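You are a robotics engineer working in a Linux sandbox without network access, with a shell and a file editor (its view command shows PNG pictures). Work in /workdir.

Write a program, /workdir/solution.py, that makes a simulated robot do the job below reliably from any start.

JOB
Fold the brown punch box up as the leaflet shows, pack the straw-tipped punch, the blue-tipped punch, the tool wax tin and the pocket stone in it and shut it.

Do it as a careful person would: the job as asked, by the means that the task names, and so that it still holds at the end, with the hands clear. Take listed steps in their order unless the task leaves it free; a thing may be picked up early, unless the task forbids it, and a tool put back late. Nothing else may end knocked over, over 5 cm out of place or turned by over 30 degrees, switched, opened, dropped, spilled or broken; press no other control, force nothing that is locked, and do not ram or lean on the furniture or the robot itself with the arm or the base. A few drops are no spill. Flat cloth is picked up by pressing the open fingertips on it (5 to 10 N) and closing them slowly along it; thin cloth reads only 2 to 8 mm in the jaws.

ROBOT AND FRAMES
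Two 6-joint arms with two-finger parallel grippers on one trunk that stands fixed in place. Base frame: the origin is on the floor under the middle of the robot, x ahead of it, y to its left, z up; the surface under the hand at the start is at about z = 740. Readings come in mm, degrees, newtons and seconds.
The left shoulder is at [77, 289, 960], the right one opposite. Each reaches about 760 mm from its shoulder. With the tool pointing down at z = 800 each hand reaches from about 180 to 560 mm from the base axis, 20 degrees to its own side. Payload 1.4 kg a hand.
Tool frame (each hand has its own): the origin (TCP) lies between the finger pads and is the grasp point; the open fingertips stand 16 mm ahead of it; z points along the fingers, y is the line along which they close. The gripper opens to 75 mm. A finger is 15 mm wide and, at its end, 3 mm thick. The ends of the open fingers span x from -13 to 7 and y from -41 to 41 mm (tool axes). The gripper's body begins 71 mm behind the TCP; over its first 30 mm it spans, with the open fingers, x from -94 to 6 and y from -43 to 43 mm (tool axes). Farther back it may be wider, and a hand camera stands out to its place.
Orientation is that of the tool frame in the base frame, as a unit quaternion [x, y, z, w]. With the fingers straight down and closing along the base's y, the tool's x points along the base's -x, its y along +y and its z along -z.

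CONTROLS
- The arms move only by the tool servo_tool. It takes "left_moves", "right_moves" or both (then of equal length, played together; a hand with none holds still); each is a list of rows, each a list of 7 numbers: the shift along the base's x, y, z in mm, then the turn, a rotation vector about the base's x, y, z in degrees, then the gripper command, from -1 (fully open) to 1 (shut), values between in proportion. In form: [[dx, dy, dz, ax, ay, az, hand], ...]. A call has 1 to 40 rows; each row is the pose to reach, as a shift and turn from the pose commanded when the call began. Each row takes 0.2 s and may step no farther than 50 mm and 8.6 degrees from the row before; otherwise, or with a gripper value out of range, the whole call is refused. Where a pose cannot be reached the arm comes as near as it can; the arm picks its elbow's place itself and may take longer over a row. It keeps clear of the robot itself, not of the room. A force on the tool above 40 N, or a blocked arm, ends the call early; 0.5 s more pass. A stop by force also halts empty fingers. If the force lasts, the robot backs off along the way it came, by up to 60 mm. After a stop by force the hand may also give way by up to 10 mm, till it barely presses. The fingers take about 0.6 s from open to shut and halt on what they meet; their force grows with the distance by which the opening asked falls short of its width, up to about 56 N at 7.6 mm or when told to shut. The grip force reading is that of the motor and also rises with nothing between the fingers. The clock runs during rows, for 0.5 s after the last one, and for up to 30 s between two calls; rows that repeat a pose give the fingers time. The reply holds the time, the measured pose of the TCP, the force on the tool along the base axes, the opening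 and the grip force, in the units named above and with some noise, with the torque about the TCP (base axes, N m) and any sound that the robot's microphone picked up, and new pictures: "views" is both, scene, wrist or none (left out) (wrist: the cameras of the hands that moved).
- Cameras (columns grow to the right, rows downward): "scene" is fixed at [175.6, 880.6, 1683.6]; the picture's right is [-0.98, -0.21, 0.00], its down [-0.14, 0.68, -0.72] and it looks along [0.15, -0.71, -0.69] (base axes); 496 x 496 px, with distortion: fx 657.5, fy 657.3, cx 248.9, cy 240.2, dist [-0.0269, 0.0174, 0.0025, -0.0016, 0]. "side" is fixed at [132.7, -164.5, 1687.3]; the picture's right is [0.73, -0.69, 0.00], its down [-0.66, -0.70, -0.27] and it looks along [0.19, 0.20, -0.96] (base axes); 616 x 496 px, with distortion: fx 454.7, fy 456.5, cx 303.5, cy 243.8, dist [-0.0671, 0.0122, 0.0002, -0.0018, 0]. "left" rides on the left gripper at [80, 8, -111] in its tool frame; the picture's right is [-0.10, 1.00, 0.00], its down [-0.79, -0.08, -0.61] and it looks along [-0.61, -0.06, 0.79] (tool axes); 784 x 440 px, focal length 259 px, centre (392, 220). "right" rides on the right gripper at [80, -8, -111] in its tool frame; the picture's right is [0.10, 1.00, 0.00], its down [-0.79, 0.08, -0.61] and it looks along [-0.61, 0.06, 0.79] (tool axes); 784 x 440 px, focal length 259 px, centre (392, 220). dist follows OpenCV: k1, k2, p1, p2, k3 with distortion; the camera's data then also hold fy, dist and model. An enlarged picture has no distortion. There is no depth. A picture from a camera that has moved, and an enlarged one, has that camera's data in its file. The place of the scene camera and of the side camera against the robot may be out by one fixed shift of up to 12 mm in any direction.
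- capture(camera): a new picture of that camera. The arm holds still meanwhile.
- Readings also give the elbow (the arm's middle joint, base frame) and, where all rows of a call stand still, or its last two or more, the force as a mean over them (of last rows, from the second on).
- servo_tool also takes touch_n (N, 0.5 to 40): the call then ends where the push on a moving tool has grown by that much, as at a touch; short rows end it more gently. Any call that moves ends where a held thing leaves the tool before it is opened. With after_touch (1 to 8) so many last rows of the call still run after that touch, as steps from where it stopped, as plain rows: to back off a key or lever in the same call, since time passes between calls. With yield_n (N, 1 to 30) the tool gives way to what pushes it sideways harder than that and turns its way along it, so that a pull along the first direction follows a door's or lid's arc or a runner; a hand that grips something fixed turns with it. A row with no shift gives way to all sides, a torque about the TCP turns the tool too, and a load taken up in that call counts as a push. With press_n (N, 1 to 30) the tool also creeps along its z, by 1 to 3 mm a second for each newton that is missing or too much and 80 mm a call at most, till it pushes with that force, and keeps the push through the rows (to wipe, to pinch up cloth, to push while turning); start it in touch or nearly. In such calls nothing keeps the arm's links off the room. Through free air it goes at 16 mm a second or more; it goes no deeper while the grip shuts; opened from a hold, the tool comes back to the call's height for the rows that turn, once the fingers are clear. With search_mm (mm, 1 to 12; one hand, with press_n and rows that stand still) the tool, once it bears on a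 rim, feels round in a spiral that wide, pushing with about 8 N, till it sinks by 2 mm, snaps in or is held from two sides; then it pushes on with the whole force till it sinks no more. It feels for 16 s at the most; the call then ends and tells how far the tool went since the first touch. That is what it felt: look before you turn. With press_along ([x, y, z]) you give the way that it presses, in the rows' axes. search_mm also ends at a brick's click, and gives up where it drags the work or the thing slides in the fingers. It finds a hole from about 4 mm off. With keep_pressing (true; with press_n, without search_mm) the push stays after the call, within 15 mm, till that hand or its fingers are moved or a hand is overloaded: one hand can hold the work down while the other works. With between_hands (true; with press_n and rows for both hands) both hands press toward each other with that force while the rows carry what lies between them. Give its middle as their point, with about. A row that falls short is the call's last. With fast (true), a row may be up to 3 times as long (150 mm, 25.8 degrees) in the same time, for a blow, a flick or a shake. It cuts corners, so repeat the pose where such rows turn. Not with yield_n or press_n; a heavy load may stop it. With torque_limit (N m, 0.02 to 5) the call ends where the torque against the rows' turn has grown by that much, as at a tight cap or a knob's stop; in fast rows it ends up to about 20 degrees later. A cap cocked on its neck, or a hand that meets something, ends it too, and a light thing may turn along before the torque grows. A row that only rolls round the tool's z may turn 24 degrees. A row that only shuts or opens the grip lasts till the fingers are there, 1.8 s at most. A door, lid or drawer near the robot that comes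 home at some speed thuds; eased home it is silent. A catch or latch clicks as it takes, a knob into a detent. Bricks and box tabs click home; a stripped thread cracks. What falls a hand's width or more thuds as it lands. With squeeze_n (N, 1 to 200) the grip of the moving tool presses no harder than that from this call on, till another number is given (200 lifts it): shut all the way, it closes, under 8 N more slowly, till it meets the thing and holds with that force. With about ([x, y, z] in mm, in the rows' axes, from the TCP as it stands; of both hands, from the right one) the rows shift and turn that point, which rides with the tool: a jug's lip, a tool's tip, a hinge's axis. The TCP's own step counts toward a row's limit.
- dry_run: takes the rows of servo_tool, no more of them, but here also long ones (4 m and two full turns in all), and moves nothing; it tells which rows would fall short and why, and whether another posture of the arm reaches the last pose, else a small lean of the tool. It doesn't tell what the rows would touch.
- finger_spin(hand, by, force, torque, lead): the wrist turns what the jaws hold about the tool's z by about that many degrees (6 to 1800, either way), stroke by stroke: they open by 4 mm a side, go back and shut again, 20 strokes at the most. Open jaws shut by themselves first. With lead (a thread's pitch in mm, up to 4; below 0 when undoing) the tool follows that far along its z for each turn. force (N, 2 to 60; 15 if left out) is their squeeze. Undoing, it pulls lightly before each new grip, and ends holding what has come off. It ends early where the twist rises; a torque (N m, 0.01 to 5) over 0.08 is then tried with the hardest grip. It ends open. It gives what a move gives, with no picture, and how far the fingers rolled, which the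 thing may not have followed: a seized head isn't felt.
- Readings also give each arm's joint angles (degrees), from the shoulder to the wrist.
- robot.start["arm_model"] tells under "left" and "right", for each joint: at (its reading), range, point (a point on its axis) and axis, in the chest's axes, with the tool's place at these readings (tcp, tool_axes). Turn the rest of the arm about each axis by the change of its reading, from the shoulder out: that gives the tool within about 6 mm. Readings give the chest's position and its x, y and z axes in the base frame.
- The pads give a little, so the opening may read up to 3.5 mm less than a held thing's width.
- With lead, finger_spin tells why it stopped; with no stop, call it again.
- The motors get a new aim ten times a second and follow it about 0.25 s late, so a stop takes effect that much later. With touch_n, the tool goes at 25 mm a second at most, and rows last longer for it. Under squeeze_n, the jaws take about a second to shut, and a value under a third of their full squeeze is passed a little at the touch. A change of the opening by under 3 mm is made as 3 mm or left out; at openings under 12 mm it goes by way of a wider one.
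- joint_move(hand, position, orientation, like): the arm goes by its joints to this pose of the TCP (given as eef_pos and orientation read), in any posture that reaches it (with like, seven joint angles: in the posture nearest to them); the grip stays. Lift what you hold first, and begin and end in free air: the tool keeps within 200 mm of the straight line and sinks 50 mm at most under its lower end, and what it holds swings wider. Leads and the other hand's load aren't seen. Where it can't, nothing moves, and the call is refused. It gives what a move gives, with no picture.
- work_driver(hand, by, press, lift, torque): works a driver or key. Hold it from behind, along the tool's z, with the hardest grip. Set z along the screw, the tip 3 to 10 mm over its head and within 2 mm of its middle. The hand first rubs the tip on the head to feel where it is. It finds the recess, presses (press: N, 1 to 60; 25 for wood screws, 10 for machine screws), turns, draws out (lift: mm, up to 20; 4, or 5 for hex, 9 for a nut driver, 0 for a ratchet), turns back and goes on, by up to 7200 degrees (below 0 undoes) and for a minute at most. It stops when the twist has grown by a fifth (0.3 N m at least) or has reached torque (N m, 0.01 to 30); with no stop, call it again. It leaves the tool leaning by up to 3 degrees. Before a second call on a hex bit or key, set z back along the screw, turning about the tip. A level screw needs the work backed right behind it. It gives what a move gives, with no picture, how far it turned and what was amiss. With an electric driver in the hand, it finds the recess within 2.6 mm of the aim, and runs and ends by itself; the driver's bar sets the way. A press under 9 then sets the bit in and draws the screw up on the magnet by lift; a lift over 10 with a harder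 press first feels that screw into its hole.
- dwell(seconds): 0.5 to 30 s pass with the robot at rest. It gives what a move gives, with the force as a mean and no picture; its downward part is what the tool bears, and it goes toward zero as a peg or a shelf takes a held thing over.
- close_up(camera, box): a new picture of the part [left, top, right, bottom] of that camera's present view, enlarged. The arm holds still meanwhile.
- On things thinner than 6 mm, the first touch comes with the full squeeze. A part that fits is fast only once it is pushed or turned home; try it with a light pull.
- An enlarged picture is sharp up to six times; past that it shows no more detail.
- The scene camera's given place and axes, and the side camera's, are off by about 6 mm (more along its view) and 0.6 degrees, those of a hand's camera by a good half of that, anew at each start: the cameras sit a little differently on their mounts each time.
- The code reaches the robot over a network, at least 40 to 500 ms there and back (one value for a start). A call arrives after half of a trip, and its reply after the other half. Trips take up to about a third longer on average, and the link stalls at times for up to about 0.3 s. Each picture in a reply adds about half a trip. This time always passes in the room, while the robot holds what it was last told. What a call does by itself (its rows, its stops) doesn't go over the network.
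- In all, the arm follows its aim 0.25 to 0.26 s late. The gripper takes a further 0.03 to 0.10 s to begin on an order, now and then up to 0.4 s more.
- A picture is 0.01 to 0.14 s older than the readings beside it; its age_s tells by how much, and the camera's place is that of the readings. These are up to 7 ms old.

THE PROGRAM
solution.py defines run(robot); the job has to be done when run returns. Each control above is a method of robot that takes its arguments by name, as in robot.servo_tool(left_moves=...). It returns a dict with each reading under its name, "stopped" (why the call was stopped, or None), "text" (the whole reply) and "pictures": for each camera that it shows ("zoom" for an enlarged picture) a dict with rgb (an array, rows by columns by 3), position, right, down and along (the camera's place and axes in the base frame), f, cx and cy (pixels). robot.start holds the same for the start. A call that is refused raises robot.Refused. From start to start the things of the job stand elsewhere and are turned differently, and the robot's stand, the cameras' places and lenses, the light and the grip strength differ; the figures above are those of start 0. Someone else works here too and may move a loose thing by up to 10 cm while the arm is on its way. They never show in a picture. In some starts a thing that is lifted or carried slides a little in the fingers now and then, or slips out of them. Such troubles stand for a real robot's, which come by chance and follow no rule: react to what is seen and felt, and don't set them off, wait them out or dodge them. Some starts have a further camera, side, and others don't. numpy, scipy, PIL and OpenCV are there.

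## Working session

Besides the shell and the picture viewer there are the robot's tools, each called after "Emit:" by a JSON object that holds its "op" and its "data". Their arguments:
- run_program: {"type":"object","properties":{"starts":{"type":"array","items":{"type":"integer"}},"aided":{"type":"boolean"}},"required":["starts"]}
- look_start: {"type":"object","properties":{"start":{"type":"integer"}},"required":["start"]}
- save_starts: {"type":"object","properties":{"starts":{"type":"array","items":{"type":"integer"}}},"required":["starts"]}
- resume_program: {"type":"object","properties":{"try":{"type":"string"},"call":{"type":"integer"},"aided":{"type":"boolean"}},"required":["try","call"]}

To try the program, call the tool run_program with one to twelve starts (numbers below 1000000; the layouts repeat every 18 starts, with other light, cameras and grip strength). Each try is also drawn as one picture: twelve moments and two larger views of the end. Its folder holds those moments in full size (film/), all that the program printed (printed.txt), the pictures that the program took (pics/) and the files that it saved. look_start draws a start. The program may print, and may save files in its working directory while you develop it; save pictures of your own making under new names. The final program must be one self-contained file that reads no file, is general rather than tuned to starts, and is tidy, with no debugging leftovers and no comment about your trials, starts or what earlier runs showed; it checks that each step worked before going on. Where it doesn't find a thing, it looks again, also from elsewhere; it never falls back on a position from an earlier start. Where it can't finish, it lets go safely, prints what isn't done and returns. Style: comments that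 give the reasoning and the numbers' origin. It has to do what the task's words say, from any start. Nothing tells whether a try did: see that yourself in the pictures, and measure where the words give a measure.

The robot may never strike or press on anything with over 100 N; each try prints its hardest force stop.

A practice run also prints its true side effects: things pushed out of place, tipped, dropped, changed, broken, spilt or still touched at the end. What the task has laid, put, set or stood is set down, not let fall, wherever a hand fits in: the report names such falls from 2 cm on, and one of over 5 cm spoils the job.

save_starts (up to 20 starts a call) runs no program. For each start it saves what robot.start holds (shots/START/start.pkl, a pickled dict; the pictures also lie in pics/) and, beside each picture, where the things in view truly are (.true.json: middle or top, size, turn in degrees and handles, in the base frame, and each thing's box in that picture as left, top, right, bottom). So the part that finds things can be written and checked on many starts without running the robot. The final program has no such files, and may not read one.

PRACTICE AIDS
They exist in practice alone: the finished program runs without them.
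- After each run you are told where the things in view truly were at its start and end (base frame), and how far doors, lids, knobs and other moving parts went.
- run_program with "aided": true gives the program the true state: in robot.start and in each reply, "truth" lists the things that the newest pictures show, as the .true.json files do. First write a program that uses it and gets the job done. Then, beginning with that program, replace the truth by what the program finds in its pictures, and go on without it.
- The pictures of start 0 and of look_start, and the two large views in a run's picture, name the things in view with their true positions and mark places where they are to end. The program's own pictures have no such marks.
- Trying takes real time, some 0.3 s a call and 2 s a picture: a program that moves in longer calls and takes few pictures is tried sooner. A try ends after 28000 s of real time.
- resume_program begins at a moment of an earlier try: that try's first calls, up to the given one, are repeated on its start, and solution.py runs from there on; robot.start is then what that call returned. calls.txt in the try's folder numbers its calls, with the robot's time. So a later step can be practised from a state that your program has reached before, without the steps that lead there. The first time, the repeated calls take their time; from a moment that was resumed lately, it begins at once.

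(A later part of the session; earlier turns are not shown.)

```bash
cd /workdir; cat dev/st3.py dev/st4.py
```

```text
from st2 import *
def J1(h,p): return az(p-[60,300 if h=='left' else -300,0])
def turnbox(b,h,name,c,yaw):
    B=b.box; H,out=B.hinge(name); y0=wrap(az(out)-90,180); R=att(y0,90-B.a[name],out); v=np.sign(HINGE[name][1][1])
    p=B.at(name,0,v*100)
    b.over(h,p+45*UP,R,36,z=100); e=b.settle(h); b.go(h,(p+e,),step=12); b.go(h,(None,None,0),hold=4,opts=dict(squeeze_n=25)); b.cap(h,'pinched')
    for it in range(2):
        p,R=b.aim(h); d=np.r_[c-B.c[:2],0]; dy=wrap(yaw-B.yaw); m=B.at('',52,0); d=d+(Rz(dy)-np.eye(3))@(m-B.c)
        b.go(h,*[(m+d*k+Rz(dy*k)@(p-m),Rz(dy*k)@R) for k in np.linspace(0,1,9 if it==0 else 2)[1:]],step=15,hold=2); b.cap(h,'turned')
    b.go(h,(None,None,25),hold=3,opts=dict(squeeze_n=200)); b.go(h,(b.aim(h)[0]+80*UP,)); b.cap(h,'free')
def ear(b,name,top=145,F=1.8):
    B=b.box; side=HINGE[name][0]; su,sv=HINGE[name][2][0],np.sign(HINGE[name][1][1]); u0=HINGE[name][1][0]
    H,d=B.hinge(name); inw=-B.hinge(side)[1]; h='left' if d[1]>0 else 'right'; key=name.replace(' ','_')
    sg=np.sign(np.cross(d,inw)[2]); j=J1(h,H); mid=az(d)+sg*90; phi0=j+wrap(mid-j,180)-sg*90
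    def W(a,w=-5,z=0,f=0):
        R,t=B.frame(name,**{key:a})
        return (B.at(name,u0+su*36,sv*101,w,**{key:a})+z*UP,att(np.clip(phi0+sg*a,j-100,j+100)),0,f*R[:,2])
    a=B.a[name]; p,R=W(a,-16,45)[:2]
    b.over(h,p,R,0,z=80); b.go(h,W(a,-16),step=15)
    b.go(h,*[W(x,f=F) for x in np.linspace(a,top,12)],step=8); b.call('dwell',seconds=2); b.cap(h,'over'); b.show('',[h])
    b.go(h,*[W(x,-8) for x in np.linspace(top,70,6)],W(70,-8,55),step=10); b.cap(h,'rest')
def front1(b):
    B=b.box; h='right'; name='front wall'
    pin(b,'left',B.at('',0,0),Y,30,16)
    for k in range(4):
        if B.a[name]<4: pry(b,h,name,93,2.8,top=24,N=7)
        if B.a[name]>=2.5:
            scoop(b,h,name,93,2.6)
            if B.a[name]>15: break
            b.over(h,B.at('',-190,0,25),None,z=40); B.a[name]=0
def front2(b):
    B=b.box; h='right'; H,out=B.hinge('front wall'); yaw=wrap(az(out)-90,180)
    def W(fw,sg,lean,F,g=0,s=30,w=-4):
        o=dict(front_wall=fw,wall_top=sg/2,inner_wall=sg/2); R,t=B.frame('inner wall',**o)
        return (B.at('inner wall',-115.8-s,0,w,**o)+out*g/2,att(yaw,lean,out),g,F*R[:,2])
    b.go(h,W(45,14,50,2.6),W(60,14,45,2.6),W(75,14,40,2.6),W(90,14,35,3),step=8); b.cap(h,'up')
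    b.go(h,W(90,30,30,5),W(90,50,25,6),W(90,70,18,6),W(90,90,10,6,w=-2),step=6,hold=3); b.cap(h,'level'); b.show('',[h]); b.look()
    b.go(h,W(90,95,5,6,44,w=-2),step=6,hold=3); b.cap(h,'open'); b.show('',[h])
    for sg,g in ((110,42),(125,38),(140,30)):
        p,R,g,F=W(90,sg,0,6,g,w=-2); b.go(h,(p,R,g,-7*UP),step=4,hold=3); b.cap(h,f'down {sg}'); b.show('',[h])
    b.go(h,(B.at('',-60.6,0,14),None,0,-3*UP),step=3,hold=5,opts=dict(squeeze_n=40)); print([l for l in b.last['text'].split(chr(10)) if 'sound' in l or 'click' in l]); b.cap(h,'shut'); b.show('',[h]); b.look()
    b.go(h,(None,None,30,Z),hold=4,opts=dict(squeeze_n=200)); b.cap(h,'released'); b.go(h,(b.aim(h)[0]+70*UP,)); b.cap(h,'free'); b.look()

def pry(b,h,name,L,T,top=26,N=12,curl=0,da=4):
    g=OTHER[h]; H,out=b.box.hinge(name); H=flat(H,0); yaw=wrap(az(out)-90,180); F0=b.F[g]
    b.over(h,H+out*(L+12)+20*UP,att(yaw),0,z=70)
    b.path(**{h:[(H+out*(L+10)+UP,),(H+out*(L+10),None,None,-2*UP),(H+out*(L+3),),(None,None,None,-2*UP-N*out)],g:[(),(),(),(None,None,None,F0+out*N*.6)]},step=8)
    p0=b.tip(h)[0]; R=lambda a:L*(1-curl*(a/45)**2)
    def W(a,T): return (H+out*3+R(a)*arc(out,a),None,None,-N*np.interp(a,[15,35],[1,.45 if curl else 1])*arc(out,a)+T*arc(out,a+90))
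    b.go(h,W(0,0),W(4,T*.5),W(10,T*.9),step=max(2,L/25)); F=T; last=0; log=[]
    for i in range(14):
        p=b.tip(h)[0]; z=p[2]-p0[2]-1; x=L-(p0-p)@out; a=np.degrees(np.arctan2(z,x)); log.append((round(float(a)),round(float(np.hypot(x,z)))))
        if a>top or np.hypot(x,z)<R(a)-15: break
        if i: F+=np.clip((da-1-(a-last))*T*.04,-.5,.6)
        last=a; b.go(h,W(a+da,F),step=max(1.5,L/30))
    b.call('dwell',seconds=2); b.cap(h,f'pry {log} F={F:.1f}')
    p=b.tip(h)[0]
    b.path(**{h:[(flat(H+out*(L+20),p[2]-TABLE+3),None,None,Z)],g:[(None,None,None,F0)]},step=12); b.cap(h,'pried')
def front1(b):
    B=b.box; h='right'; name='front wall'
    pin(b,'left',B.at('',0,0),Y,30,16)
    pry(b,h,name,93,2.8,top=42,N=7,curl=.08,da=6)
    scoop(b,h,name,90,2.6)

def scoop(b,h,name,L,T):
    H,out=b.box.hinge(name); yaw=wrap(az(out)-90,180); G=flat(H,0)
    b.go(h,(G+out*(L+22)+25*UP,att(yaw,52,out),0),step=15); b.show('',[h]); print(b.q(h))
    b.go(h,(G+out*(L+12),None,None,-2*UP),step=8); b.show('',[h])
    b.go(h,(G+out*(L-6),None,None,-2*UP-3*out),step=8); b.show('',[h]); b.cap(h)
    b.go(h,(None,None,None,-2*UP-5*out),step=8); b.show('under',[h])
    b.go(h,*[(G+(L-7)*arc(out,a),None,None,-R*arc(out,a)+t*T*arc(out,a+90)) for a,R,t in((12,4.5,.7),(25,3,1),(38,1.5,1))],step=max(4,L/11)); b.cap(h,'scooped')
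def front1(b):
    B=b.box; h='right'; name='front wall'
    pin(b,'left',B.at('',0,0),Y,30,16)
    pry(b,h,name,93,2.8,top=42,N=7,curl=.04,da=6); b.mark('pried')
    scoop(b,h,name,90,2.6)
def scoop(b,h,name,L,T,z=4,depth=10):
    H,out=b.box.hinge(name); yaw=wrap(az(out)-90,180); G=flat(H,0)
    b.go(h,(G+out*(L+22)+25*UP,att(yaw,52,out),0),step=15)
    b.go(h,(G+out*(L+12)+z*UP,),(G+out*(L-depth)+z*UP,None,None,-1.5*out),step=6); b.show('under',[h])
    b.go(h,*[(G+(L-depth)*arc(out,a),None,None,-R*arc(out,a)+t*T*arc(out,a+90)) for a,R,t in((12,2.5,.7),(25,2,1),(38,1,1))],step=max(4,L/11)); b.cap(h,'scooped')
def swing(b,h,H,out,a0,a1,r,F,lean,da=15,Fmax=16,step=6):
    yaw=wrap(az(out)-90,180); T=F
    for a in list(np.arange(a0,a1,da))+[a1]*6:
        w=np.interp(a,[100,150],[4,1.5])
        b.go(h,(H+r*arc(out,a)+w*arc(out,a-90),att(yaw,lean(a),out),None,F*arc(out,a+90)),step=step)
        p=b.tip(h)[0]-H; act=(np.degrees(np.arctan2(p[2],p@out))+60)%360-60+np.degrees(w/r)
        if act>a1-1.5: break
        F=float(np.clip(F+.3*r*np.radians(a-act),T*.6,Fmax))
    return F,act,np.hypot(p[2],p@out)
def side(b,name,top=159):
    B=b.box; H,out=B.hinge(name); h='left' if out[1]>0 else 'right'; g=OTHER[h]
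    pin(b,g,B.c-out*12,-out)
    for k in range(4):
        if B.a[name]<4: pry(b,h,name,44.5,5.5)
        if B.a[name]>=4:
            scoop(b,h,name,44.5,5,z=2.5,depth=8)
            if B.a[name]>20: break
            b.over(h,flat(H+out*70,25),None,z=40); B.a[name]=0
    H,out=B.hinge(name); lean=lambda a:np.interp(a,[40,90,150],[52,35,15])
    print(swing(b,h,H,out,55,top,35,4.5,lean)); b.call('dwell',seconds=3); b.cap(h,'over')
    yaw=wrap(az(out)-90,180)
    b.go(h,*[(H+38*arc(out,a)+4*arc(out,a-90),att(yaw,lean(a),out),None,Z) for a in np.arange(top-5,55,-12)],step=10); b.cap(h,'rest')
    b.go(h,(flat(H+out*50,90),)); unpin(b,g)
def nudge(b,h,name):
    B=b.box; H,out=B.hinge(name); j=J1(h,H); yaw=j+wrap(az(out)+90-j,180)
    yaw=np.clip(-90 if h=='right' else 90,j-100,j+100); p=H+B.frame('')[0][:,0]*-25
    b.over(h,flat(p+out*32,30),att(yaw),0,z=80); b.go(h,(flat(p+out*6,30),),(None,None,None,-4*out),step=6,hold=3); b.cap(h,'nudge')
    b.go(h,(flat(p+out*25,30),None,None,Z),(flat(p+out*25,80),),step=15); b.cap(h,'nudged')
def ears(b):
    B=b.box
    b.go('right',(flat(B.at('',-120,0),130),att(0)))
    pin(b,'right',B.at('',-85,0),-Y,25,12)
    ear(b,'right back ear'); ear(b,'left back ear')
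    unpin(b,'right'); pin(b,'left',B.at('',100,0),Y,25,12)
    ear(b,'right front ear'); ear(b,'left front ear'); nudge(b,'right','left side'); nudge(b,'right','right side'); b.look(); b.go('right',(flat(B.at('',-170,0),110),att(0))); unpin(b,'left')
def ear(b,name,top=145,F=1.8):
    B=b.box; side=HINGE[name][0]; out=B.hinge(side)[1]; h='left' if out[1]>0 else 'right'
    su,sv=HINGE[name][2][0],np.sign(HINGE[name][1][1]); H=B.at('',HINGE[name][1][0],sv*76.5); d=B.frame('')[0][:,0]*su; near=d[0]<0
    def W(a,w=4,z=0,f=0):
        e=d*np.cos(np.radians(a))-out*np.sin(np.radians(a)); n=-d*np.sin(np.radians(a))-out*np.cos(np.radians(a))
        zz=np.interp(a,[50,110],[12,27]); lean=np.interp(a,[50,110],[25,8]); tilt=np.interp(a,[60,110],[14,0]) if near else 0
        ww=w+(np.interp(a,[40,70,110,145],[0,8,12,6]) if near else np.interp(a,[20,90,145],[0,3,4]))
        return (flat(H+e*34-n*ww,zz+z),Ry(tilt)@att(wrap(az(out)-90,180),lean,out),0,f*n)
    a=min(B.a[name],0)-10; p,R=W(a,16,50)[:2]
    b.over(h,p,R,0,z=90); b.go(h,W(a,16),step=15)
    b.go(h,*[W(x,f=F) for x in np.linspace(a,top,14)],step=8); b.call('dwell',seconds=2); b.cap(h,'over'); b.show('',[h])
    b.go(h,*[W(x,8) for x in np.linspace(top,70,6)],W(70,8,60),step=10); b.cap(h,'rest')
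def nudge(b,name):
    B=b.box; H,out=B.hinge(name); h='left' if out[1]>0 else 'right'
    b.over(h,flat(H+out*32,28),att(wrap(az(out)-90,180),30,out),0,z=80); b.go(h,(flat(H+out*6,28),),(None,None,None,-4.5*out),step=6,hold=3); b.cap(h,'nudge')
    b.go(h,(flat(H+out*25,28),None,None,Z),(flat(H+out*25,80),),step=15); b.cap(h,'nudged')
def ears(b):
    B=b.box
    for s in ('left','right'):
        H,out=B.hinge(s+' side'); g='right' if out[1]>0 else 'left'
        pin(b,g,B.c-out*12,-out,F=12)
        ear(b,s+' front ear'); ear(b,s+' back ear'); nudge(b,s+' side'); unpin(b,g)
def ear(b,name,top=143,F=1.6):
    B=b.box; side=HINGE[name][0]; out=B.hinge(side)[1]
    su,sv=HINGE[name][2][0],np.sign(HINGE[name][1][1]); H=B.at('',HINGE[name][1][0],sv*76.5); d=B.frame('')[0][:,0]*su; far=out[0]>0
    h='left' if d[1]>0 else 'right'; sg=np.sign(np.cross(d,-out)[2]); j=J1(h,H); phi0=j+wrap(az(d)+sg*90-j,180)-sg*90
    lv=(out*.53+d*.85) if far else (out+d)*.707
    def W(a,w=4,z=0,f=0):
        e=d*np.cos(np.radians(a))-out*np.sin(np.radians(a)); n=-d*np.sin(np.radians(a))-out*np.cos(np.radians(a))
        return (flat(H+e*37-n*w,np.interp(a,[30,70],[14,27])+z),att(np.clip(phi0+sg*a,j-98,j+98),np.interp(a,[60,110],[22,3]),lv),0,f*n)
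    a=min(B.a[name],0)-10; p,R=W(a,16,50)[:2]
    b.over(h,p,R,0,z=90); b.go(h,W(a,16),step=15)
    b.go(h,*[W(x,f=F) for x in np.linspace(a,top,16)],step=8); b.call('dwell',seconds=2); b.cap(h,'over'); b.show('',[h])
    b.go(h,*[W(x,8) for x in np.linspace(top,70,6)],W(70,8,60),step=10); b.cap(h,'rest')
def nudge(b,h,name):
    B=b.box; H,out=B.hinge(name); j=J1(h,H); d=B.frame('')[0][:,0]*(1 if h=='left' else -1)
    R=att(np.clip(az(d),j-98,j+98),15,(out*.53+d*.85) if out[0]>0 else (out+d)*.707); p=H+d*20
    b.over(h,flat(p+out*32,30),R,0,z=80); b.go(h,(flat(p+out*6,30),),(None,None,None,-3*out),step=6,hold=3); b.cap(h,'nudge')
    b.go(h,(flat(p+out*25,30),None,None,Z),(flat(p+out*25,80),),step=15); b.cap(h,'nudged')
def ears(b):
    B=b.box
    b.go('right',(flat(B.at('',-120,0),130),att(0)))
    pin(b,'right',B.at('',-80,0),-Y,25,14)
    ear(b,'right back ear'); ear(b,'left back ear')
    unpin(b,'right'); pin(b,'left',B.at('',80,0),Y,25,14)
    ear(b,'right front ear'); ear(b,'left front ear');  b.go('right',(flat(B.at('',-120,0),110),att(0))); unpin(b,'left')
    pin(b,'left',B.at('',0,0),Y,30,16)
    nudge(b,'right','left side'); nudge(b,'right','right side'); b.go('right',(flat(B.at('',-170,0),110),att(0)))
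def sounds(b): return [l for l in b.last['text'].split('\n') if 'sound' in l or 'click' in l or 'heard' in l]
def front2(b):
    B=b.box; h='right'; H,out=B.hinge('front wall'); yaw=wrap(az(out)-90,180)
    def W(fw,t1,t2,lean,F,g,s=29,w=-3,Fi=0):
        o=dict(front_wall=fw,wall_top=t1,inner_wall=t2); R,t=B.frame('inner wall',**o)
        return (B.at('inner wall',-115.8-s,0,w,**o)+arc(out,-lean)*(g/2+1.5*(g>0)),att(yaw,lean,out),g,F*R[:,2]-Fi*out)
    b.go(h,W(45,6,6,48,2.6,0),W(55,6,6,42,2.6,21),W(65,6,6,38,2.6,42),W(90,6,6,35,3,42),step=6); b.cap(h,'up')
    b.go(h,W(90,25,12,32,4,42),W(90,50,12,28,4,42,Fi=1),W(90,78,12,22,4,42,w=-2,Fi=2),step=6,hold=3); b.cap(h,'level'); b.show('',[h]); b.look()
    def D(z,lean,g,Fd): return (B.at('',-65.5,0,z-1.5)-arc(out,-lean)*g/2,att(yaw,lean,out),g,-Fd*UP-3*out)
    for a in ((32,12,39,7),(28,4,36,9),(24,0,36,9)):
        b.go(h,D(*a),step=4,hold=3); b.cap(h,f'down {a}'); b.show('',[h])
    unpin(b,'left'); b.go(h,(b.tip(h)[0],None,None,-1*UP)); b.cap(h,'unpinned')
    b.call('servo_tool',right_moves=[[0,0,0,0,0,0,1]]*6,squeeze_n=200); b.grip[h]=0; b.cap(h,'shut'); b.show('',[h]); print(sorted(k for k in b.last if 'left' not in k and 'right' not in k))
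    b.call('dwell',seconds=1); b.cap(h,'shut')
    b.go(h,(None,None,None,-12*UP),hold=4); b.cap(h,'pressed'); b.show('',[h]); b.go(h,(None,None,None,Z))
    b.go(h,(None,None,30,Z),hold=4); b.cap(h,'released'); b.go(h,(b.aim(h)[0]+50*UP,)); b.cap(h,'free')
    b.go(h,(B.at('',-59,0,60),None,0),(B.at('',-59,0,48),),(None,None,None,-8*UP),hold=3,step=8); b.cap(h,'top8'); b.go(h,(None,None,None,-18*UP),hold=3); b.cap(h,'top18'); b.show('',[h])
    b.go(h,(None,None,None,Z),(B.at('',-59,0,100),)); b.cap(h,'free')
def unpin(b,h):
    p,R=b.tip(h); b.go(h,(p,None,None,-6*UP),(None,None,None,Z),(p-R[:,2]*85,),step=15)
def unpin(b,h):
    p,R=b.tip(h); R2=turn(np.cross(UP,-R[:,2]*[1,1,0])/np.hypot(*R[:2,2]),7)@R
    b.go(h,(p,R2,None,-6*UP),(p+3*UP,None,None,Z),(p-R[:,2]*85,),step=15)
from st3 import *
def jaws(b,h,o,n=4,**k):
    b.call('servo_tool',**{h+'_moves':[[0,0,0,0,0,0,1-2*o/75]]*n},**k); b.grip[h]=o
def holdfront(b,F=12):
    B=b.box; h='right'; R=att(wrap(B.yaw-90,180)); p=B.at('',-60.6,0,20)
    b.over(h,p+45*UP,R,34,z=80); e=b.settle(h); b.go(h,(p+e,),step=12); jaws(b,h,0,squeeze_n=40); b.go(h,(None,None,None,-F*UP))
def slide(b,c,yaw,F=12):
    B=b.box; h='right'; b.go(h,(None,None,None,Z))
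    for it in range(2):
        p,R=b.aim(h); d=np.r_[c-B.c[:2],0]; dy=wrap(yaw-B.yaw)
        b.go(h,*[(B.c+d*k+Rz(dy*k)@(p-B.c),Rz(dy*k)@R) for k in np.linspace(0,1,5 if it==0 else 2)[1:]],step=12,hold=2); b.cap(h,'slid')
    b.go(h,(None,None,None,-F*UP))
def back(b):
    B=b.box; h='left'; H,out=B.hinge('back wall'); yaw=wrap(az(out)-90,180)
    pry(b,h,'back wall',200,1.3,top=28,N=6,da=4); b.mark('pried')
    def W(bw,lid,s,lean,F,w=-3.5):
        o=dict(back_wall=bw,lid=lid); R,t=B.frame('lid' if s>109 else 'back wall',**o)
        return (R@[s,0,w]+t,att(yaw,lean,out),0,F*R[:,2])
    b.go(h,(flat(H+out*225,30),att(yaw,55,out)),step=15); b.go(h,(flat(H+out*210,7),),(flat(H+out*182,7),),step=8)
    b.go(h,W(12,2,245,55,0),W(25,6,240,55,.8),W(40,12,235,55,1),W(55,22,220,55,1.3),step=12); b.cap(h,'half')
    b.go(h,W(70,22,180,55,2),W(80,20,140,55,3),W(88,16,112,55,5),W(90,16,100,55,7.5),step=10,hold=4); b.cap(h,'up'); b.show('',[h])
    b.go(h,W(90,16,100,60,0,-20),W(90,0,105,62,0,-130),step=12); b.go(h,(b.aim(h)[0]+out*30+UP*150,att(yaw,30,out))); b.cap(h,'free'); b.look()
def wpose(B,name,th,beta=18,r=27,s=192,up=0):
    sv=np.sign(HINGE[name][1][1]); o={name.replace(' ','_'):th}; R,t=B.frame(name,**o); c,n=np.cos(np.radians(beta)),np.sin(np.radians(beta))
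    S=R[:,0]; e=R[:,1]*sv; z=-(c*S+n*e); x=-c*e+n*S
    return B.at(name,s,sv*(71.8+r),**o)-z*up,np.c_[x,np.cross(z,x),z]
def wing(b,name,top=168):
    B=b.box; h='left'; a=B.a[name]; p,R=wpose(B,name,a,up=42)
    b.over(h,p,R,40,z=250); e=b.settle(h); b.cap(h,'before')
    W=lambda th,**k:(wpose(B,name,th,**k)[0]+e,wpose(B,name,th,**k)[1])
    b.go(h,W(a),step=12); jaws(b,h,0,squeeze_n=200); b.cap(h,'pinched')
    import copy; B=copy.deepcopy(B)
    for x0,x1 in ((a,90),(90,135),(135,top)):
        b.go(h,*[W(x) for x in np.linspace(x0,x1,7)],step=8,hold=2); b.cap(h,f'roll {x1}'); b.show('',[h])
    b.go(h,*[W(x) for x in np.linspace(top,92,7)],step=8,hold=2); jaws(b,h,22); b.go(h,W(92,up=75),step=15); b.cap(h,'rest')
def back(b):
    B=b.box; h='left'; H,out=B.hinge('back wall'); yaw=wrap(az(out)-90,180)
    def W(bw,lid,s,lean,F,w=-3.5):
        o=dict(back_wall=bw,lid=lid); R,t=B.frame('lid' if s>109 else 'back wall',**o)
        return (R@[s,0,w]+t,att(yaw,lean,out),0,F*R[:,2])
    b.over(h,flat(H+out*225,30),att(yaw,55,out),0); p0,R0=b.aim('right'); T=turn(np.cross(out,UP),11); E=B.at('',-65,0)
    b.go('right',(None,None,None,Z),(E+T@(p0-E)+12*UP,T@R0),step=10,hold=3); b.cap(h,'lifted'); b.look(half=200)
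    b.go(h,(flat(H+out*215,8),),(flat(H+out*178,8),),step=10); b.go(h,W(10,2,243,55,0),step=10)
    b.go('right',(p0,R0),(None,None,None,-12*UP),step=10); b.cap(h,'under')
    b.go(h,W(25,6,240,55,.8),W(40,12,235,55,1),W(55,22,220,55,1.3),step=12); b.cap(h,'half')
    b.go(h,W(70,22,180,55,2),W(80,20,140,55,3),W(88,16,112,55,5),W(90,16,100,55,7.5),step=10,hold=4); b.cap(h,'up'); b.show('',[h])
    b.go(h,W(90,16,100,60,0,-20),W(90,0,105,62,0,-130),step=12); b.go(h,(b.aim(h)[0]+out*30+UP*150,att(yaw,30,out))); b.cap(h,'free'); b.look()
def letgo(b,h='right',o=30,up=70):
    b.go(h,(None,None,None,Z)); jaws(b,h,o,squeeze_n=200); b.go(h,(b.aim(h)[0]+up*UP,))
def flap(b,top=108):
    import copy; B=copy.deepcopy(b.box); h='right'; out=B.frame('')[0][:,0]; yaw=wrap(B.yaw-90,180); eps=B.a['back wall']+B.a['lid']
    Hf=B.hinge('lid flap')[0]
    def W(el,r=13,up=0): return (Hf+arc(out,el)*(r+up),att(yaw,90-el,out))
    p=B.at('lid flap',227.9+13,0)+out*6; R=att(yaw,-3,out)
    b.over(h,p+45*UP,R,50,z=215); e=b.settle(h); b.go(h,(p+e,),step=12); b.cap(h,'around'); jaws(b,h,0,squeeze_n=30); b.cap(h,'pinched')
    for e0,e1 in ((93,125),(125,eps+top)):
        b.go(h,*[(W(x)[0]+e,W(x)[1]) for x in np.linspace(e0,e1,5)],step=8,hold=2); b.cap(h,f'bent {e1}'); b.show('',[h])
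    b.look()
    b.go(h,*[(W(x)[0]+e,W(x)[1]) for x in np.linspace(eps+top,eps+60,5)],step=8); jaws(b,h,30,squeeze_n=200); b.go(h,W(eps+60,up=70)); b.cap(h,'rest')
def put(b,h,name,u,v):
    B=b.box; t=b.items[name]; c=np.array(t['centre'],float); yaw=wrap(t['yaw'],180) if 'tin' not in name else 0; w=t['size'][1]
    b.over(h,flat(c,45),att(yaw),w+24,z=175 if h=='left' else 90); e=b.settle(h)
    b.go(h,(flat(c,3)+e,),step=12); jaws(b,h,0,5,squeeze_n=25)
    to=B.at('',u,v); R=att(wrap(B.yaw-90,180))
    b.go(h,(flat(c,60),),step=15); b.call('dwell',seconds=1); b.show(name,[h])
    b.over(h,flat(to,70),R,z=175 if h=='left' else 80); e=b.settle(h)
    b.go(h,(flat(to,5)+e,),step=8); jaws(b,h,w+8,squeeze_n=200); b.go(h,(flat(to,90),)); b.cap(h,'put')
def pack(b):
    put(b,'left','straw-tipped punch',38,0); put(b,'left','blue-tipped punch',14,0); b.over('left',P3(400,260,175),None,z=175)
    put(b,'right','tool wax tin',-23,38); put(b,'right','pocket stone',-28,-24)
def lidW(B,bw,lid,s,lean,F,g=0,w=-3.5,Fx=0):
    out=B.frame('')[0][:,0]; R,t=B.frame('lid',back_wall=bw,lid=lid)
    return (R@[s,0,w]+t,att(wrap(B.yaw-90,180),lean,out),g,F*R[:,2]-Fx*out)
def shut1(b):
    B=b.box; h='left'; out=B.frame('')[0][:,0]; yaw=wrap(B.yaw-90,180); bw,l=B.a['back wall'],B.a['lid']
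    W=lambda *a,**k:lidW(B,*a,**k)
    b.over('right',B.at('',-72,0,12),att(yaw,55,-out),0,z=80)
    b.over(h,W(bw,l,235,62,0,w=-75)[0]+out*30,W(bw,l,215,62,0)[1],0,z=190); b.go(h,W(bw,l,215,62,0,w=-25),step=15); b.cap(h,'behind')
    for a in ((bw,l,215,62,0),(60,13,205,58,1.2),(80,25,190,52,1.8),(88,40,180,48,2.5),(90,52,175,42,3),(90,62,175,38,3.3)):
        b.go(h,W(*a),step=10,hold=2); b.cap('right',str(a))
    b.show(); b.look()
def shut2(b,r=27,s=175):
    B=b.box; out=B.frame('')[0][:,0]; yaw=wrap(B.yaw-90,180)
    def FW(bw,l,f,lean,F,w=-3.5):
        R,t=B.frame('lid flap',back_wall=bw,lid=l,lid_flap=f)
        return (R@[227.9+r,0,w]+t,att(yaw,lean,-out),0,F*R[:,2])
    l,f=B.a['lid'],B.a['lid flap']
    p=FW(90,l,f,35,0,w=-25)
    b.go('right',(B.at('',-110,0,60),),(p[0]-out*30,p[1]),p,step=15); e=b.settle('right'); b.cap('right','above'); b.show()
    for a,c in (((90,60,f,35,0),(3.3,0)),((90,61,70,38,3.5),(3.3,1)),((90,62,85,42,5.5),(4,3.5)),((90,64,98,48,6.5),(4.5,5)),((90,66,105,52,7),(4.5,5.5)),((90,71,103,55,7),(5,5.5)),((90,76,100,55,6.5),(6,5))):
        b.path(right=[FW(*a)],left=[lidW(B,90,a[1]+3,s,38,c[0],Fx=c[1])],step=5,hold=2); b.cap('right',str(a)); b.show()
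    b.look(cam='side',half=110)
def shut3(b,s=175):
    B=b.box; out=B.frame('')[0][:,0]
    p=b.tip('right')[0]
    b.path(right=[(p-out*3,None,None,Z),(p-out*30+12*UP,)],left=[lidW(B,90,80,s,38,6,Fx=2)],step=6,hold=2); b.cap('right','away')
    b.go('left',lidW(B,90,90,s,35,6,Fx=2),step=5,hold=3); b.cap('right','home'); b.show()
    b.go('left',lidW(B,90,90,s,35,12,Fx=2),step=5,hold=3); b.cap('right','home12'); b.show()
    b.go('left',(None,None,None,Z),(b.aim('left')[0]+60*UP+30*out,),step=8); b.cap('right','free'); b.call('dwell',seconds=20); b.over('left',P3(400,260,175),None,z=120); b.look()
def shut2(b,r=31,s=175):
    B=b.box; out=B.frame('')[0][:,0]; yaw=wrap(B.yaw-90,180)
    def FW(bw,l,f,lean,F,w=-3.5):
        R,t=B.frame('lid flap',back_wall=bw,lid=l,lid_flap=f)
        return (R@[227.9+r,0,w]+t,att(yaw,lean,-out),0,F*R[:,2])
    l,f=B.a['lid'],B.a['lid flap']
    p=FW(90,l,f,40,0,w=-20)
    b.go('right',(B.at('',-110,0,60),),(p[0]-out*30,p[1]),p,step=15); b.settle('right'); b.cap('right','above'); b.show()
    b.go('right',FW(90,l,f,40,1),step=5); b.cap('right','touch'); b.show()
    F=2
    for f in (68,80,90,98,104,104,104,104):
        l=np.interp(f,[56,104],[62,64]); lean=np.interp(f,[56,104],[40,55]); F0=F
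        w=FW(90,l,f,lean,F+1.5)
        b.path(right=[w],left=[lidW(B,90,l,s,38,3,Fx=max(0,w[3]@out-2))],step=5,hold=1); b.cap('right',f'{f} F {F+1.5:.1f}'); b.show()
        e=(b.aim('right')[0]-b.tip('right')[0])@w[3]/(F+1.5)+.3*F; F=np.clip(F+1.5*(f<90)+.35*e,2,12)
        if f==104 and e<2: break
    b.look(cam='side',half=110)
    for l,f in ((69,103),(74,100),(77,98)):
        w=FW(90,l,f,55,F)
        b.path(right=[w],left=[lidW(B,90,l,s,38,5,Fx=max(0,w[3]@out-2.5))],step=5,hold=1); b.cap('right',f'{l}'); b.show()
def shut2(b,r=29,s=175):
    B=b.box; out=B.frame('')[0][:,0]; yaw=wrap(B.yaw-90,180)
    def FW(bw,l,f,lean,F,w=-3.5):
        R,t=B.frame('lid flap',back_wall=bw,lid=l,lid_flap=f)
        return (R@[227.9+r,0,w]+t,att(yaw,lean,-out),0,F*R[:,2])
    l,f=B.a['lid'],B.a['lid flap']
    p=FW(90,l,f,40,0,w=-20)
    b.go('right',(B.at('',-110,0,60),),(p[0]-out*30,p[1]),p,step=15); b.settle('right'); b.cap('right','above'); b.show()
    b.go('right',FW(90,l,f,40,1),step=5)
    for f,l,F,N in ((70,61,3,3),(85,62,4,3),(100,63,5,3),(115,64,5.5,3),(116,70,5.5,3.5),(112,77,5.5,4),(105,80,5,5)):
        w=FW(90,l,f,np.interp(f,[56,104],[40,55]),F)
        b.path(right=[w],left=[lidW(B,90,l,s,38,N,Fx=max(0,w[3]@out-2))],step=5,hold=1); b.cap('right',f'{f} {l}'); b.show()
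    b.look(cam='side',half=110)
    b.path(right=[(B.at('',-54,0,49),None,None,2*out)],left=[lidW(B,90,85,s,38,7,Fx=1)],step=5,hold=2); b.cap('right',f'deep'); b.show()
```

```bash
cd /workdir; cat dev/t1.py dev/t2.py dev/t4b.py dev/t5.py dev/pr.sh dev/last.sh dev/mont.py; ls shots runs | head -120; ls start0/pics
```

```text
import sys; sys.path[:0]=['/workdir/src','/workdir/dev']
from c_view import *
import pickle,glob,json,time,copy
from PIL import Image
from mont import mont
np.set_printoptions(suppress=True,linewidth=220,precision=1)
def truth(s):
    T=[]
    for f in glob.glob(f'/workdir/shots/{s}/pics/*.true.json'):
        j=json.load(open(f)); T+=j if isinstance(j,list) else j.get('things',j.get('truth'))
    return list({t['name']:t for t in T if 'centre' in t}.values())
def draw(v,box,panels=NAMES,z=1):
    im=v.rgb.copy(); im[v.clear<.5]=im[v.clear<.5]*[.7,.7,1.3]; im=cv2.resize(im,None,fx=z,fy=z,interpolation=cv2.INTER_CUBIC); e=Edges(v,box,panels)
    for p,s,b in zip(e.px,e.support(),e.band): cv2.circle(im,(int(p[0]*z),int(p[1]*z)),1,((0,255,255) if b else (0,255,0)) if s>0 else (255,0,0) if s<0 else (0,0,255),-1)
    return Image.fromarray(im)
if __name__=='__main__':
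  import flat
  ims=[]
  for s in range(0,18,int(sys.argv[1])):
    S=pickle.load(open(f'shots/{s}/start.pkl','rb')); R,t=flat.boxpose(truth(s)); yaw=heading(R[:,0]); o=f'{s:2d} '
    for cam,p in S['pictures'].items():
        t0=time.time(); v=View(p); b=search_box(v,Box(vec(400,0)),NAMES,200,10,np.arange(0,360,6)); b=search_box(v,b,NAMES,12,4,np.arange(-6,7,2))
        b,I=fit_box(v,b,NAMES,(8,3) if cam in HANDS else (1,.2),(20,8),{}); n,sh=agreement(v,b)
        o+=f'| {cam} {(b.centre-t)[:2]} {wrap(b.yaw-yaw):.1f} n{n} {sh:.2f} '
        if s in(0,9): ims.append(draw(v,b))
    print(o,round(time.time()-t0,1))
  mont(ims[:4],'dev/m1.png',2)
import sys; sys.path[:0]=['/workdir/src','/workdir/dev']
from t1 import *
from d_rig import *
import flat,os
class FR:
    def __init__(s,st): s.start=st
def load(run):
    st,log=pickle.load(open(f'runs/{run}/cal.pkl','rb')); rig=Rig(FR(st))
    if os.path.exists(f'runs/{run}/fits.pkl'): return rig,*pickle.load(open(f'runs/{run}/fits.pkl','rb')),log
    T=list({t['name']:t for l in log for t in l[3] if 'centre' in t}.values()); R,t=flat.boxpose(T); B=Box(t,heading(R[:,0])); out=[]
    for h,q,pic,_,sl in log:
        a=rig.arms[h]; a.joints=q; v=rig.view(h,pic); b=search_box(v,B,NAMES,70,7,np.arange(-9,10,3)); b,I=fit_box(v,b,NAMES,(12,4),(0,0),{}); b,I=fit_box(v,b,NAMES,(12,4),(0,0),{},radii=(3,2,2)); n,sh=agreement(v,b)
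        Rb=turn(UP*b.yaw); print(h,n,round(sh,2),end='; ')
        if n>80 and sh>.65: out.append((h,q,(v.place-b.centre)@Rb,Rb.T@v.axes,I,Rb,sl))
    pickle.dump((B,out),open(f'runs/{run}/fits.pkl','wb')); return rig,B,out,log
def resid(rig,o,E,pose):
    h,q,place,axes,I,Rb0,sl=o; a=rig.arms[h]; c=vec(pose[0],pose[1],1.5); Rb=turn(UP*pose[2]); p,A=a.camera(q,E[h])
    R=Rb@axes@A.T; tip=a.chain(q+a.misreading(q,E[h]))[0]; r=np.r_[c+Rb@place+R@(tip-p)-tip,turn_of(R)]
    M=np.eye(6); d=tip-c; M[:3,3:]=np.radians(np.array([np.cross(e,d) for e in np.eye(3)]).T)
    return r,M@np.linalg.inv(I+np.eye(6)*1e-4)@M.T
def skew(v): return np.array([[0,-v[2],v[1]],[v[2],0,-v[0]],[-v[1],v[0],0]])
def jac(rig,o,E,pose):
    h,q=o[:2]; a=rig.arms[h]; tcp,R,J,_=a.chain(q+a.misreading(q,E[h])); J=np.vstack([np.radians(J[:3]),J[3:]]); cam=a.camera(q,E[h])[0]
    A=np.hstack([J,(J*a.weight_torques(q))[:,1:5],np.vstack([R,0*R]),np.vstack([np.radians(-skew(tcp-cam)@R),R])])
    Bx=np.zeros((6,3)); Bx[0,0]=Bx[1,1]=Bx[5,2]=1; Bx[:3,2]=np.radians(np.cross(UP,tcp-vec(*pose[:2])))
    return A,Bx,J
def solve(rig,B,obs,sag=.3,sag0=np.zeros(4),fixbox=False,extra=None):
    pr=np.r_[[2.5]*6,[sag]*4,[2.5]*3,[.3]*3]; m=np.r_[np.zeros(6),sag0,np.zeros(6)]; z0=np.r_[m,m,B.centre[:2],B.yaw]
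    un=lambda z:({'left':z[:16],'right':z[16:32]},z[32:35]); P=np.r_[1/np.tile(pr,2)**2,[9. if fixbox else 1e-6]*3]; z=z0.copy()
    for it in range(6):
        N=np.diag(P); g=P*(z0-z)
        for o in obs:
            r,C=resid(rig,o,*un(z)); A,Bx,_=jac(rig,o,*un(z)); W=np.linalg.inv(C+np.diag([.6]*3+[.15]*3)**2)
            if it>0: W=W/(1+r@W@r/12)
            H=np.zeros((6,35)); k=16*(o[0]=='right'); H[:,k:k+16]=A; H[:,32:]=-Bx; N=N+H.T@W@H; g=g+H.T@W@r
        z=z+np.linalg.solve(N,g)
    return un(z)
if __name__=='__main__':
  np.set_printoptions(precision=2)
  for run in sys.argv[1:]:
    rig,B,obs,log=load(run); print()
    for sag in (1e-3,.3):
        E,pose=solve(rig,B,obs,sag); r=np.array([resid(rig,o,E,pose)[0] for o in obs])
        print(run,sag,'box err',pose-np.r_[B.centre[:2],B.yaw],'rms',r.std(0),len(obs))
        for h in HANDS: print('   ',h,E[h])
    print('meas sd',np.median([np.sqrt(np.diag(resid(rig,o,E,pose)[1])) for o in obs],0))
from t2 import *
np.set_printoptions(precision=2)
D=[]
for run in sys.argv[1:]:
    rig,B,obs,log=load(run); E={h:np.zeros(16) for h in HANDS}; pose=np.r_[B.centre[:2],B.yaw]
    E,_=solve(rig,B,obs,1e-3,fixbox=True)
    for h in HANDS:
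        d=[]
        for o in obs:
            if o[0]!=h: continue
            r,C=resid(rig,o,E,pose); A,Bx,J=jac(rig,o,E,pose); d.append((r+A@E[h],C,A,J,o[1],rig.arms[h].weight_torques(o[1]),o[6],rig.arms[h]))
        D.append(d)
def test(name,fn,sd,show=False):
    tot=0;R=[];Z=[]
    for d in D:
        H=[np.hstack([A[:,:6],A[:,10:],fn(J,q,t,sl,a)]) for r,C,A,J,q,t,sl,a in d]; n=H[0].shape[1]
        P=np.r_[[2.5]*6,[2.5]*3,[.35]*3,[sd]*(n-12)]; Hs=np.vstack(H); y=np.concatenate([x[0] for x in d])
        from scipy.linalg import block_diag
        S=block_diag(*[x[1]*.5+np.diag([.5]*3+[.08]*3)**2 for x in d]); K=S+(Hs*P**2)@Hs.T
        al=np.linalg.solve(K,y); tot+=y@al+np.linalg.slogdet(K)[1]; z=P**2*(Hs.T@al); R.append((y-Hs@z).reshape(-1,6)); Z.append(z)
    print(f'{name:28s} nll {tot:.0f}',np.vstack(R).std(0))
    if show: print(np.array(Z))
qm=np.array([0,40,80,60,90,0])
def bt(J,q,t,s,a):
    p=a.chain(q)[0]-a.points[0]; return np.vstack([np.radians(-skew(p)),np.eye(3)])
def links(J,q,t,s,a):
    p,R,_,P=a.chain(q); return np.vstack([np.array([unit(P[2]-P[1]),unit(P[3]-P[2]),unit(P[4]-P[3])]).T,np.zeros((3,3))])

BS=np.eye(6)[:,:3]
def geo(J,q,t,s,a):
    p,R,JJ,P=a.chain(q); Ax=JJ[3:].T; cols=[]
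    for i in range(6):
        e1=unit(np.cross(Ax[i],Ax[i+1] if i in(0,3,4) else (P[i+1]-P[i] if i<5 else R[:,0]))); e2=np.cross(Ax[i],e1)
        for e in(e1,e2): cols.append(np.r_[np.radians(np.cross(e,p-P[i])),e])
    return np.array(cols).T
test('bs',lambda *k:BS,4,True)
test('bs+tilt',lambda *k:np.hstack([BS,bt(*k)/8]),4,True)
test('bs+sag',lambda J,q,t,s,a:np.hstack([BS,J*t/15]),4)
test('bs+back',lambda J,q,t,s,a:np.hstack([BS,J*s/30]),4)
test('bs+links',lambda *k:np.hstack([BS,links(*k)/2]),4)
test('geo',geo,.4)
test('bs+geo',lambda *k:np.hstack([BS,geo(*k)/10]),4)
test('bs+geo+links',lambda *k:np.hstack([BS,geo(*k)/10,links(*k)/2]),4)
test('bs+geo+links+sag',lambda J,q,t,s,a:np.hstack([BS,geo(J,q,t,s,a)/10,links(J,q,t,s,a)/2,J*t/15]),4)
test('bs+tilt+sag',lambda J,q,t,s,a:np.hstack([BS,bt(J,q,t,s,a)/8,J*t/15]),4,True)
test('bs+tilt+sag+back',lambda J,q,t,s,a:np.hstack([BS,bt(J,q,t,s,a)/8,J*t/15,J*s/40]),4)
from t2 import *
ims=[]
for run in sys.argv[1:]:
    rig,B,obs,log=load(run)
    for h in HANDS:
        V=[View(l[2]) for l in log if l[0]==h]; M=np.percentile([v.shade+0*v.warm for v in V[:8]],75,axis=0); a=rig.arms[h]; v=V[0]; v.place,v.axes=a.mount
        print(run,h,np.array([x.table for x in V]).std(0).round(3)*100,a.mount[0])
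        for sy in(-1,1):
            c=v.project(vec(7,sy*39,16)); x,y=int(c[0]),int(c[1]); im=np.clip((M[y-15:y+25,x-20:x+20]+2)*120,0,255).astype(np.uint8); im=cv2.cvtColor(cv2.resize(im,None,fx=5,fy=5,interpolation=cv2.INTER_CUBIC),cv2.COLOR_GRAY2RGB)
            for P in ([(7,37.5,16),(7,40.5,16),(7,42.5,0),(7,44.5,-13)],[(7,37.5,16),(-6,37.5,16),(-20,37.5,1)]):
                px=(v.project(np.array(P)*[1,sy,1])-[x-20,y-15])*5; cv2.polylines(im,[px.astype(np.int32)],False,(255,0,0))
            ims.append(Image.fromarray(im))
mont(ims,'dev/m1.png',4)
#!/bin/bash
d=$(ls -d /workdir/runs/* | sort | tail -1); sed -e 's/ box \[/ [/; s/ tilt 0//' $d/printed.txt | cut -c1-${2:-200} | head -${1:-60}
#!/bin/bash
# usage: last.sh cols width pattern...  -> montage of the newest run's pictures
d=$(ls -d /workdir/runs/* | sort | tail -1); c=$1; w=$2; shift 2; f=""
for p in "$@"; do f="$f $(ls $d/pics/$p.png)"; done
python3 /workdir/dev/mont.py /workdir/dev/m1.png $c $w $f
import sys
from PIL import Image, ImageDraw
def mont(files,out,cols,w=None,labels=None):
    ims=[Image.open(f).convert('RGB') if isinstance(f,str) else f for f in files]
    if w: ims=[i.resize((w,int(i.height*w/i.width)),Image.LANCZOS) for i in ims]
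    W=max(i.width for i in ims);H=max(i.height for i in ims)
    M=Image.new('RGB',(W*cols,H*((len(ims)+cols-1)//cols)))
    for k,i in enumerate(ims):
        M.paste(i,((k%cols)*W,(k//cols)*H))
        l=labels[k] if labels else (files[k].split('/')[-1] if isinstance(files[k],str) else str(k))
        ImageDraw.Draw(M).text(((k%cols)*W+3,(k//cols)*H+3),l,fill=(255,255,0))
    M.save(out)
if __name__=='__main__':
    mont(sys.argv[4:],sys.argv[1],int(sys.argv[2]),int(sys.argv[3]) or None)
runs:
002_start14
003_start2
004_start13
004_start2
005_start13
006_start13
007_start13
008_start13
009_start13
010_start13
011_start13
012_start13
013_start13
014_start13
015_start13
016_start13
017_start13
018_start13
019_start13
020_start13
021_start13
022_start13
023_start13
024_start13
025_start13
026_start13
027_start13
028_start13
029_start13
030_start13
031_start13
032_start13
033_start13
034_start13
035_start13
036_start13
037_start13
038_start13
039_start13
040_start13
041_start13
042_start13
043_start13
044_start13
045_start13
046_start13
047_start13
048_start13
049_start13
050_start13
051_start13
052_start13
053_start13
054_start13
055_start13
055_start2
056_start13
057_start13
058_start13
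059_start12
059_start13
059_start5

shots:
0
1
10
11
12
13
14
15
16
17
2
3
4
5
6
7
8
9
000_left.json
000_left.png
000_right.json
000_right.png
000_scene.json
000_scene.png
000_side.json
000_side.png
```

```bash
cd /workdir; python3 dev/mont.py dev/m1.png 2 700 start0/pics/000_scene.png start0/pics/000_side.png start0/pics/000_left.png start0/pics/000_right.png; cat dev/flat.py | sed -n 1,70p | grep -n "def boxpose" -A8; cat runs/059_start13/calls.txt | head -8; ls runs/058_start13 runs/058_start13/pics | head -50
```

```text
65:def boxpose(truth):
66-    T={t['name'].replace('brown punch box','').strip():t for t in truth}
67-    M={'':(0,0),'left side':(0,99.15),'right side':(0,-99.15),'left front ear':(-89.2,99),'right front ear':(-89.2,-99),'left back ear':(86.15,99),'right back ear':(86.15,-99),'front wall':(-86.7,0),'wall top':(-112.8,0),'inner wall':(-138.1,0),'back wall':(86.8,0),'lid':(168.4,0),'lid flap':(245.3,0),'left lid wing':(171.2,88.6),'right lid wing':(171.2,-88.6)}
68-    ks=[k for k in M if k in T]; A=np.array([M[k] for k in ks]); B=np.array([T[k]['centre'][:2] for k in ks])
69-    a=A-A.mean(0);b=B-B.mean(0); yaw=np.arctan2((a[:,0]*b[:,1]-a[:,1]*b[:,0]).sum(),(a*b).sum()) if len(ks)>3 else np.radians(T['']['yaw']+90)
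70-    R=rv([0,0,yaw]); return R,np.r_[B.mean(0)-R[:2,:2]@A.mean(0),743.]
1 2.1 s servo_tool
2 2.2 s capture
3 2.4 s capture
4 5.1 s servo_tool
5 5.2 s capture
6 5.3 s capture
7 8.1 s servo_tool
8 8.2 s capture
runs/058_start13:
calls.txt
film
film.png
pics
printed.txt
solution.py

runs/058_start13/pics:
550_right.json
550_right.png
553_right.json
553_right.png
555_right.json
555_right.png
557_right.json
557_right.png
559_right.json
559_right.png
561_right.json
561_right.png
563_right.json
563_right.png
565_right.json
565_right.png
566_zoom.json
566_zoom.png
568_right.json
568_right.png
571_right.json
571_right.png
573_right.json
573_right.png
575_right.json
575_right.png
577_right.json
577_right.png
581_zoom.json
581_zoom.png
```

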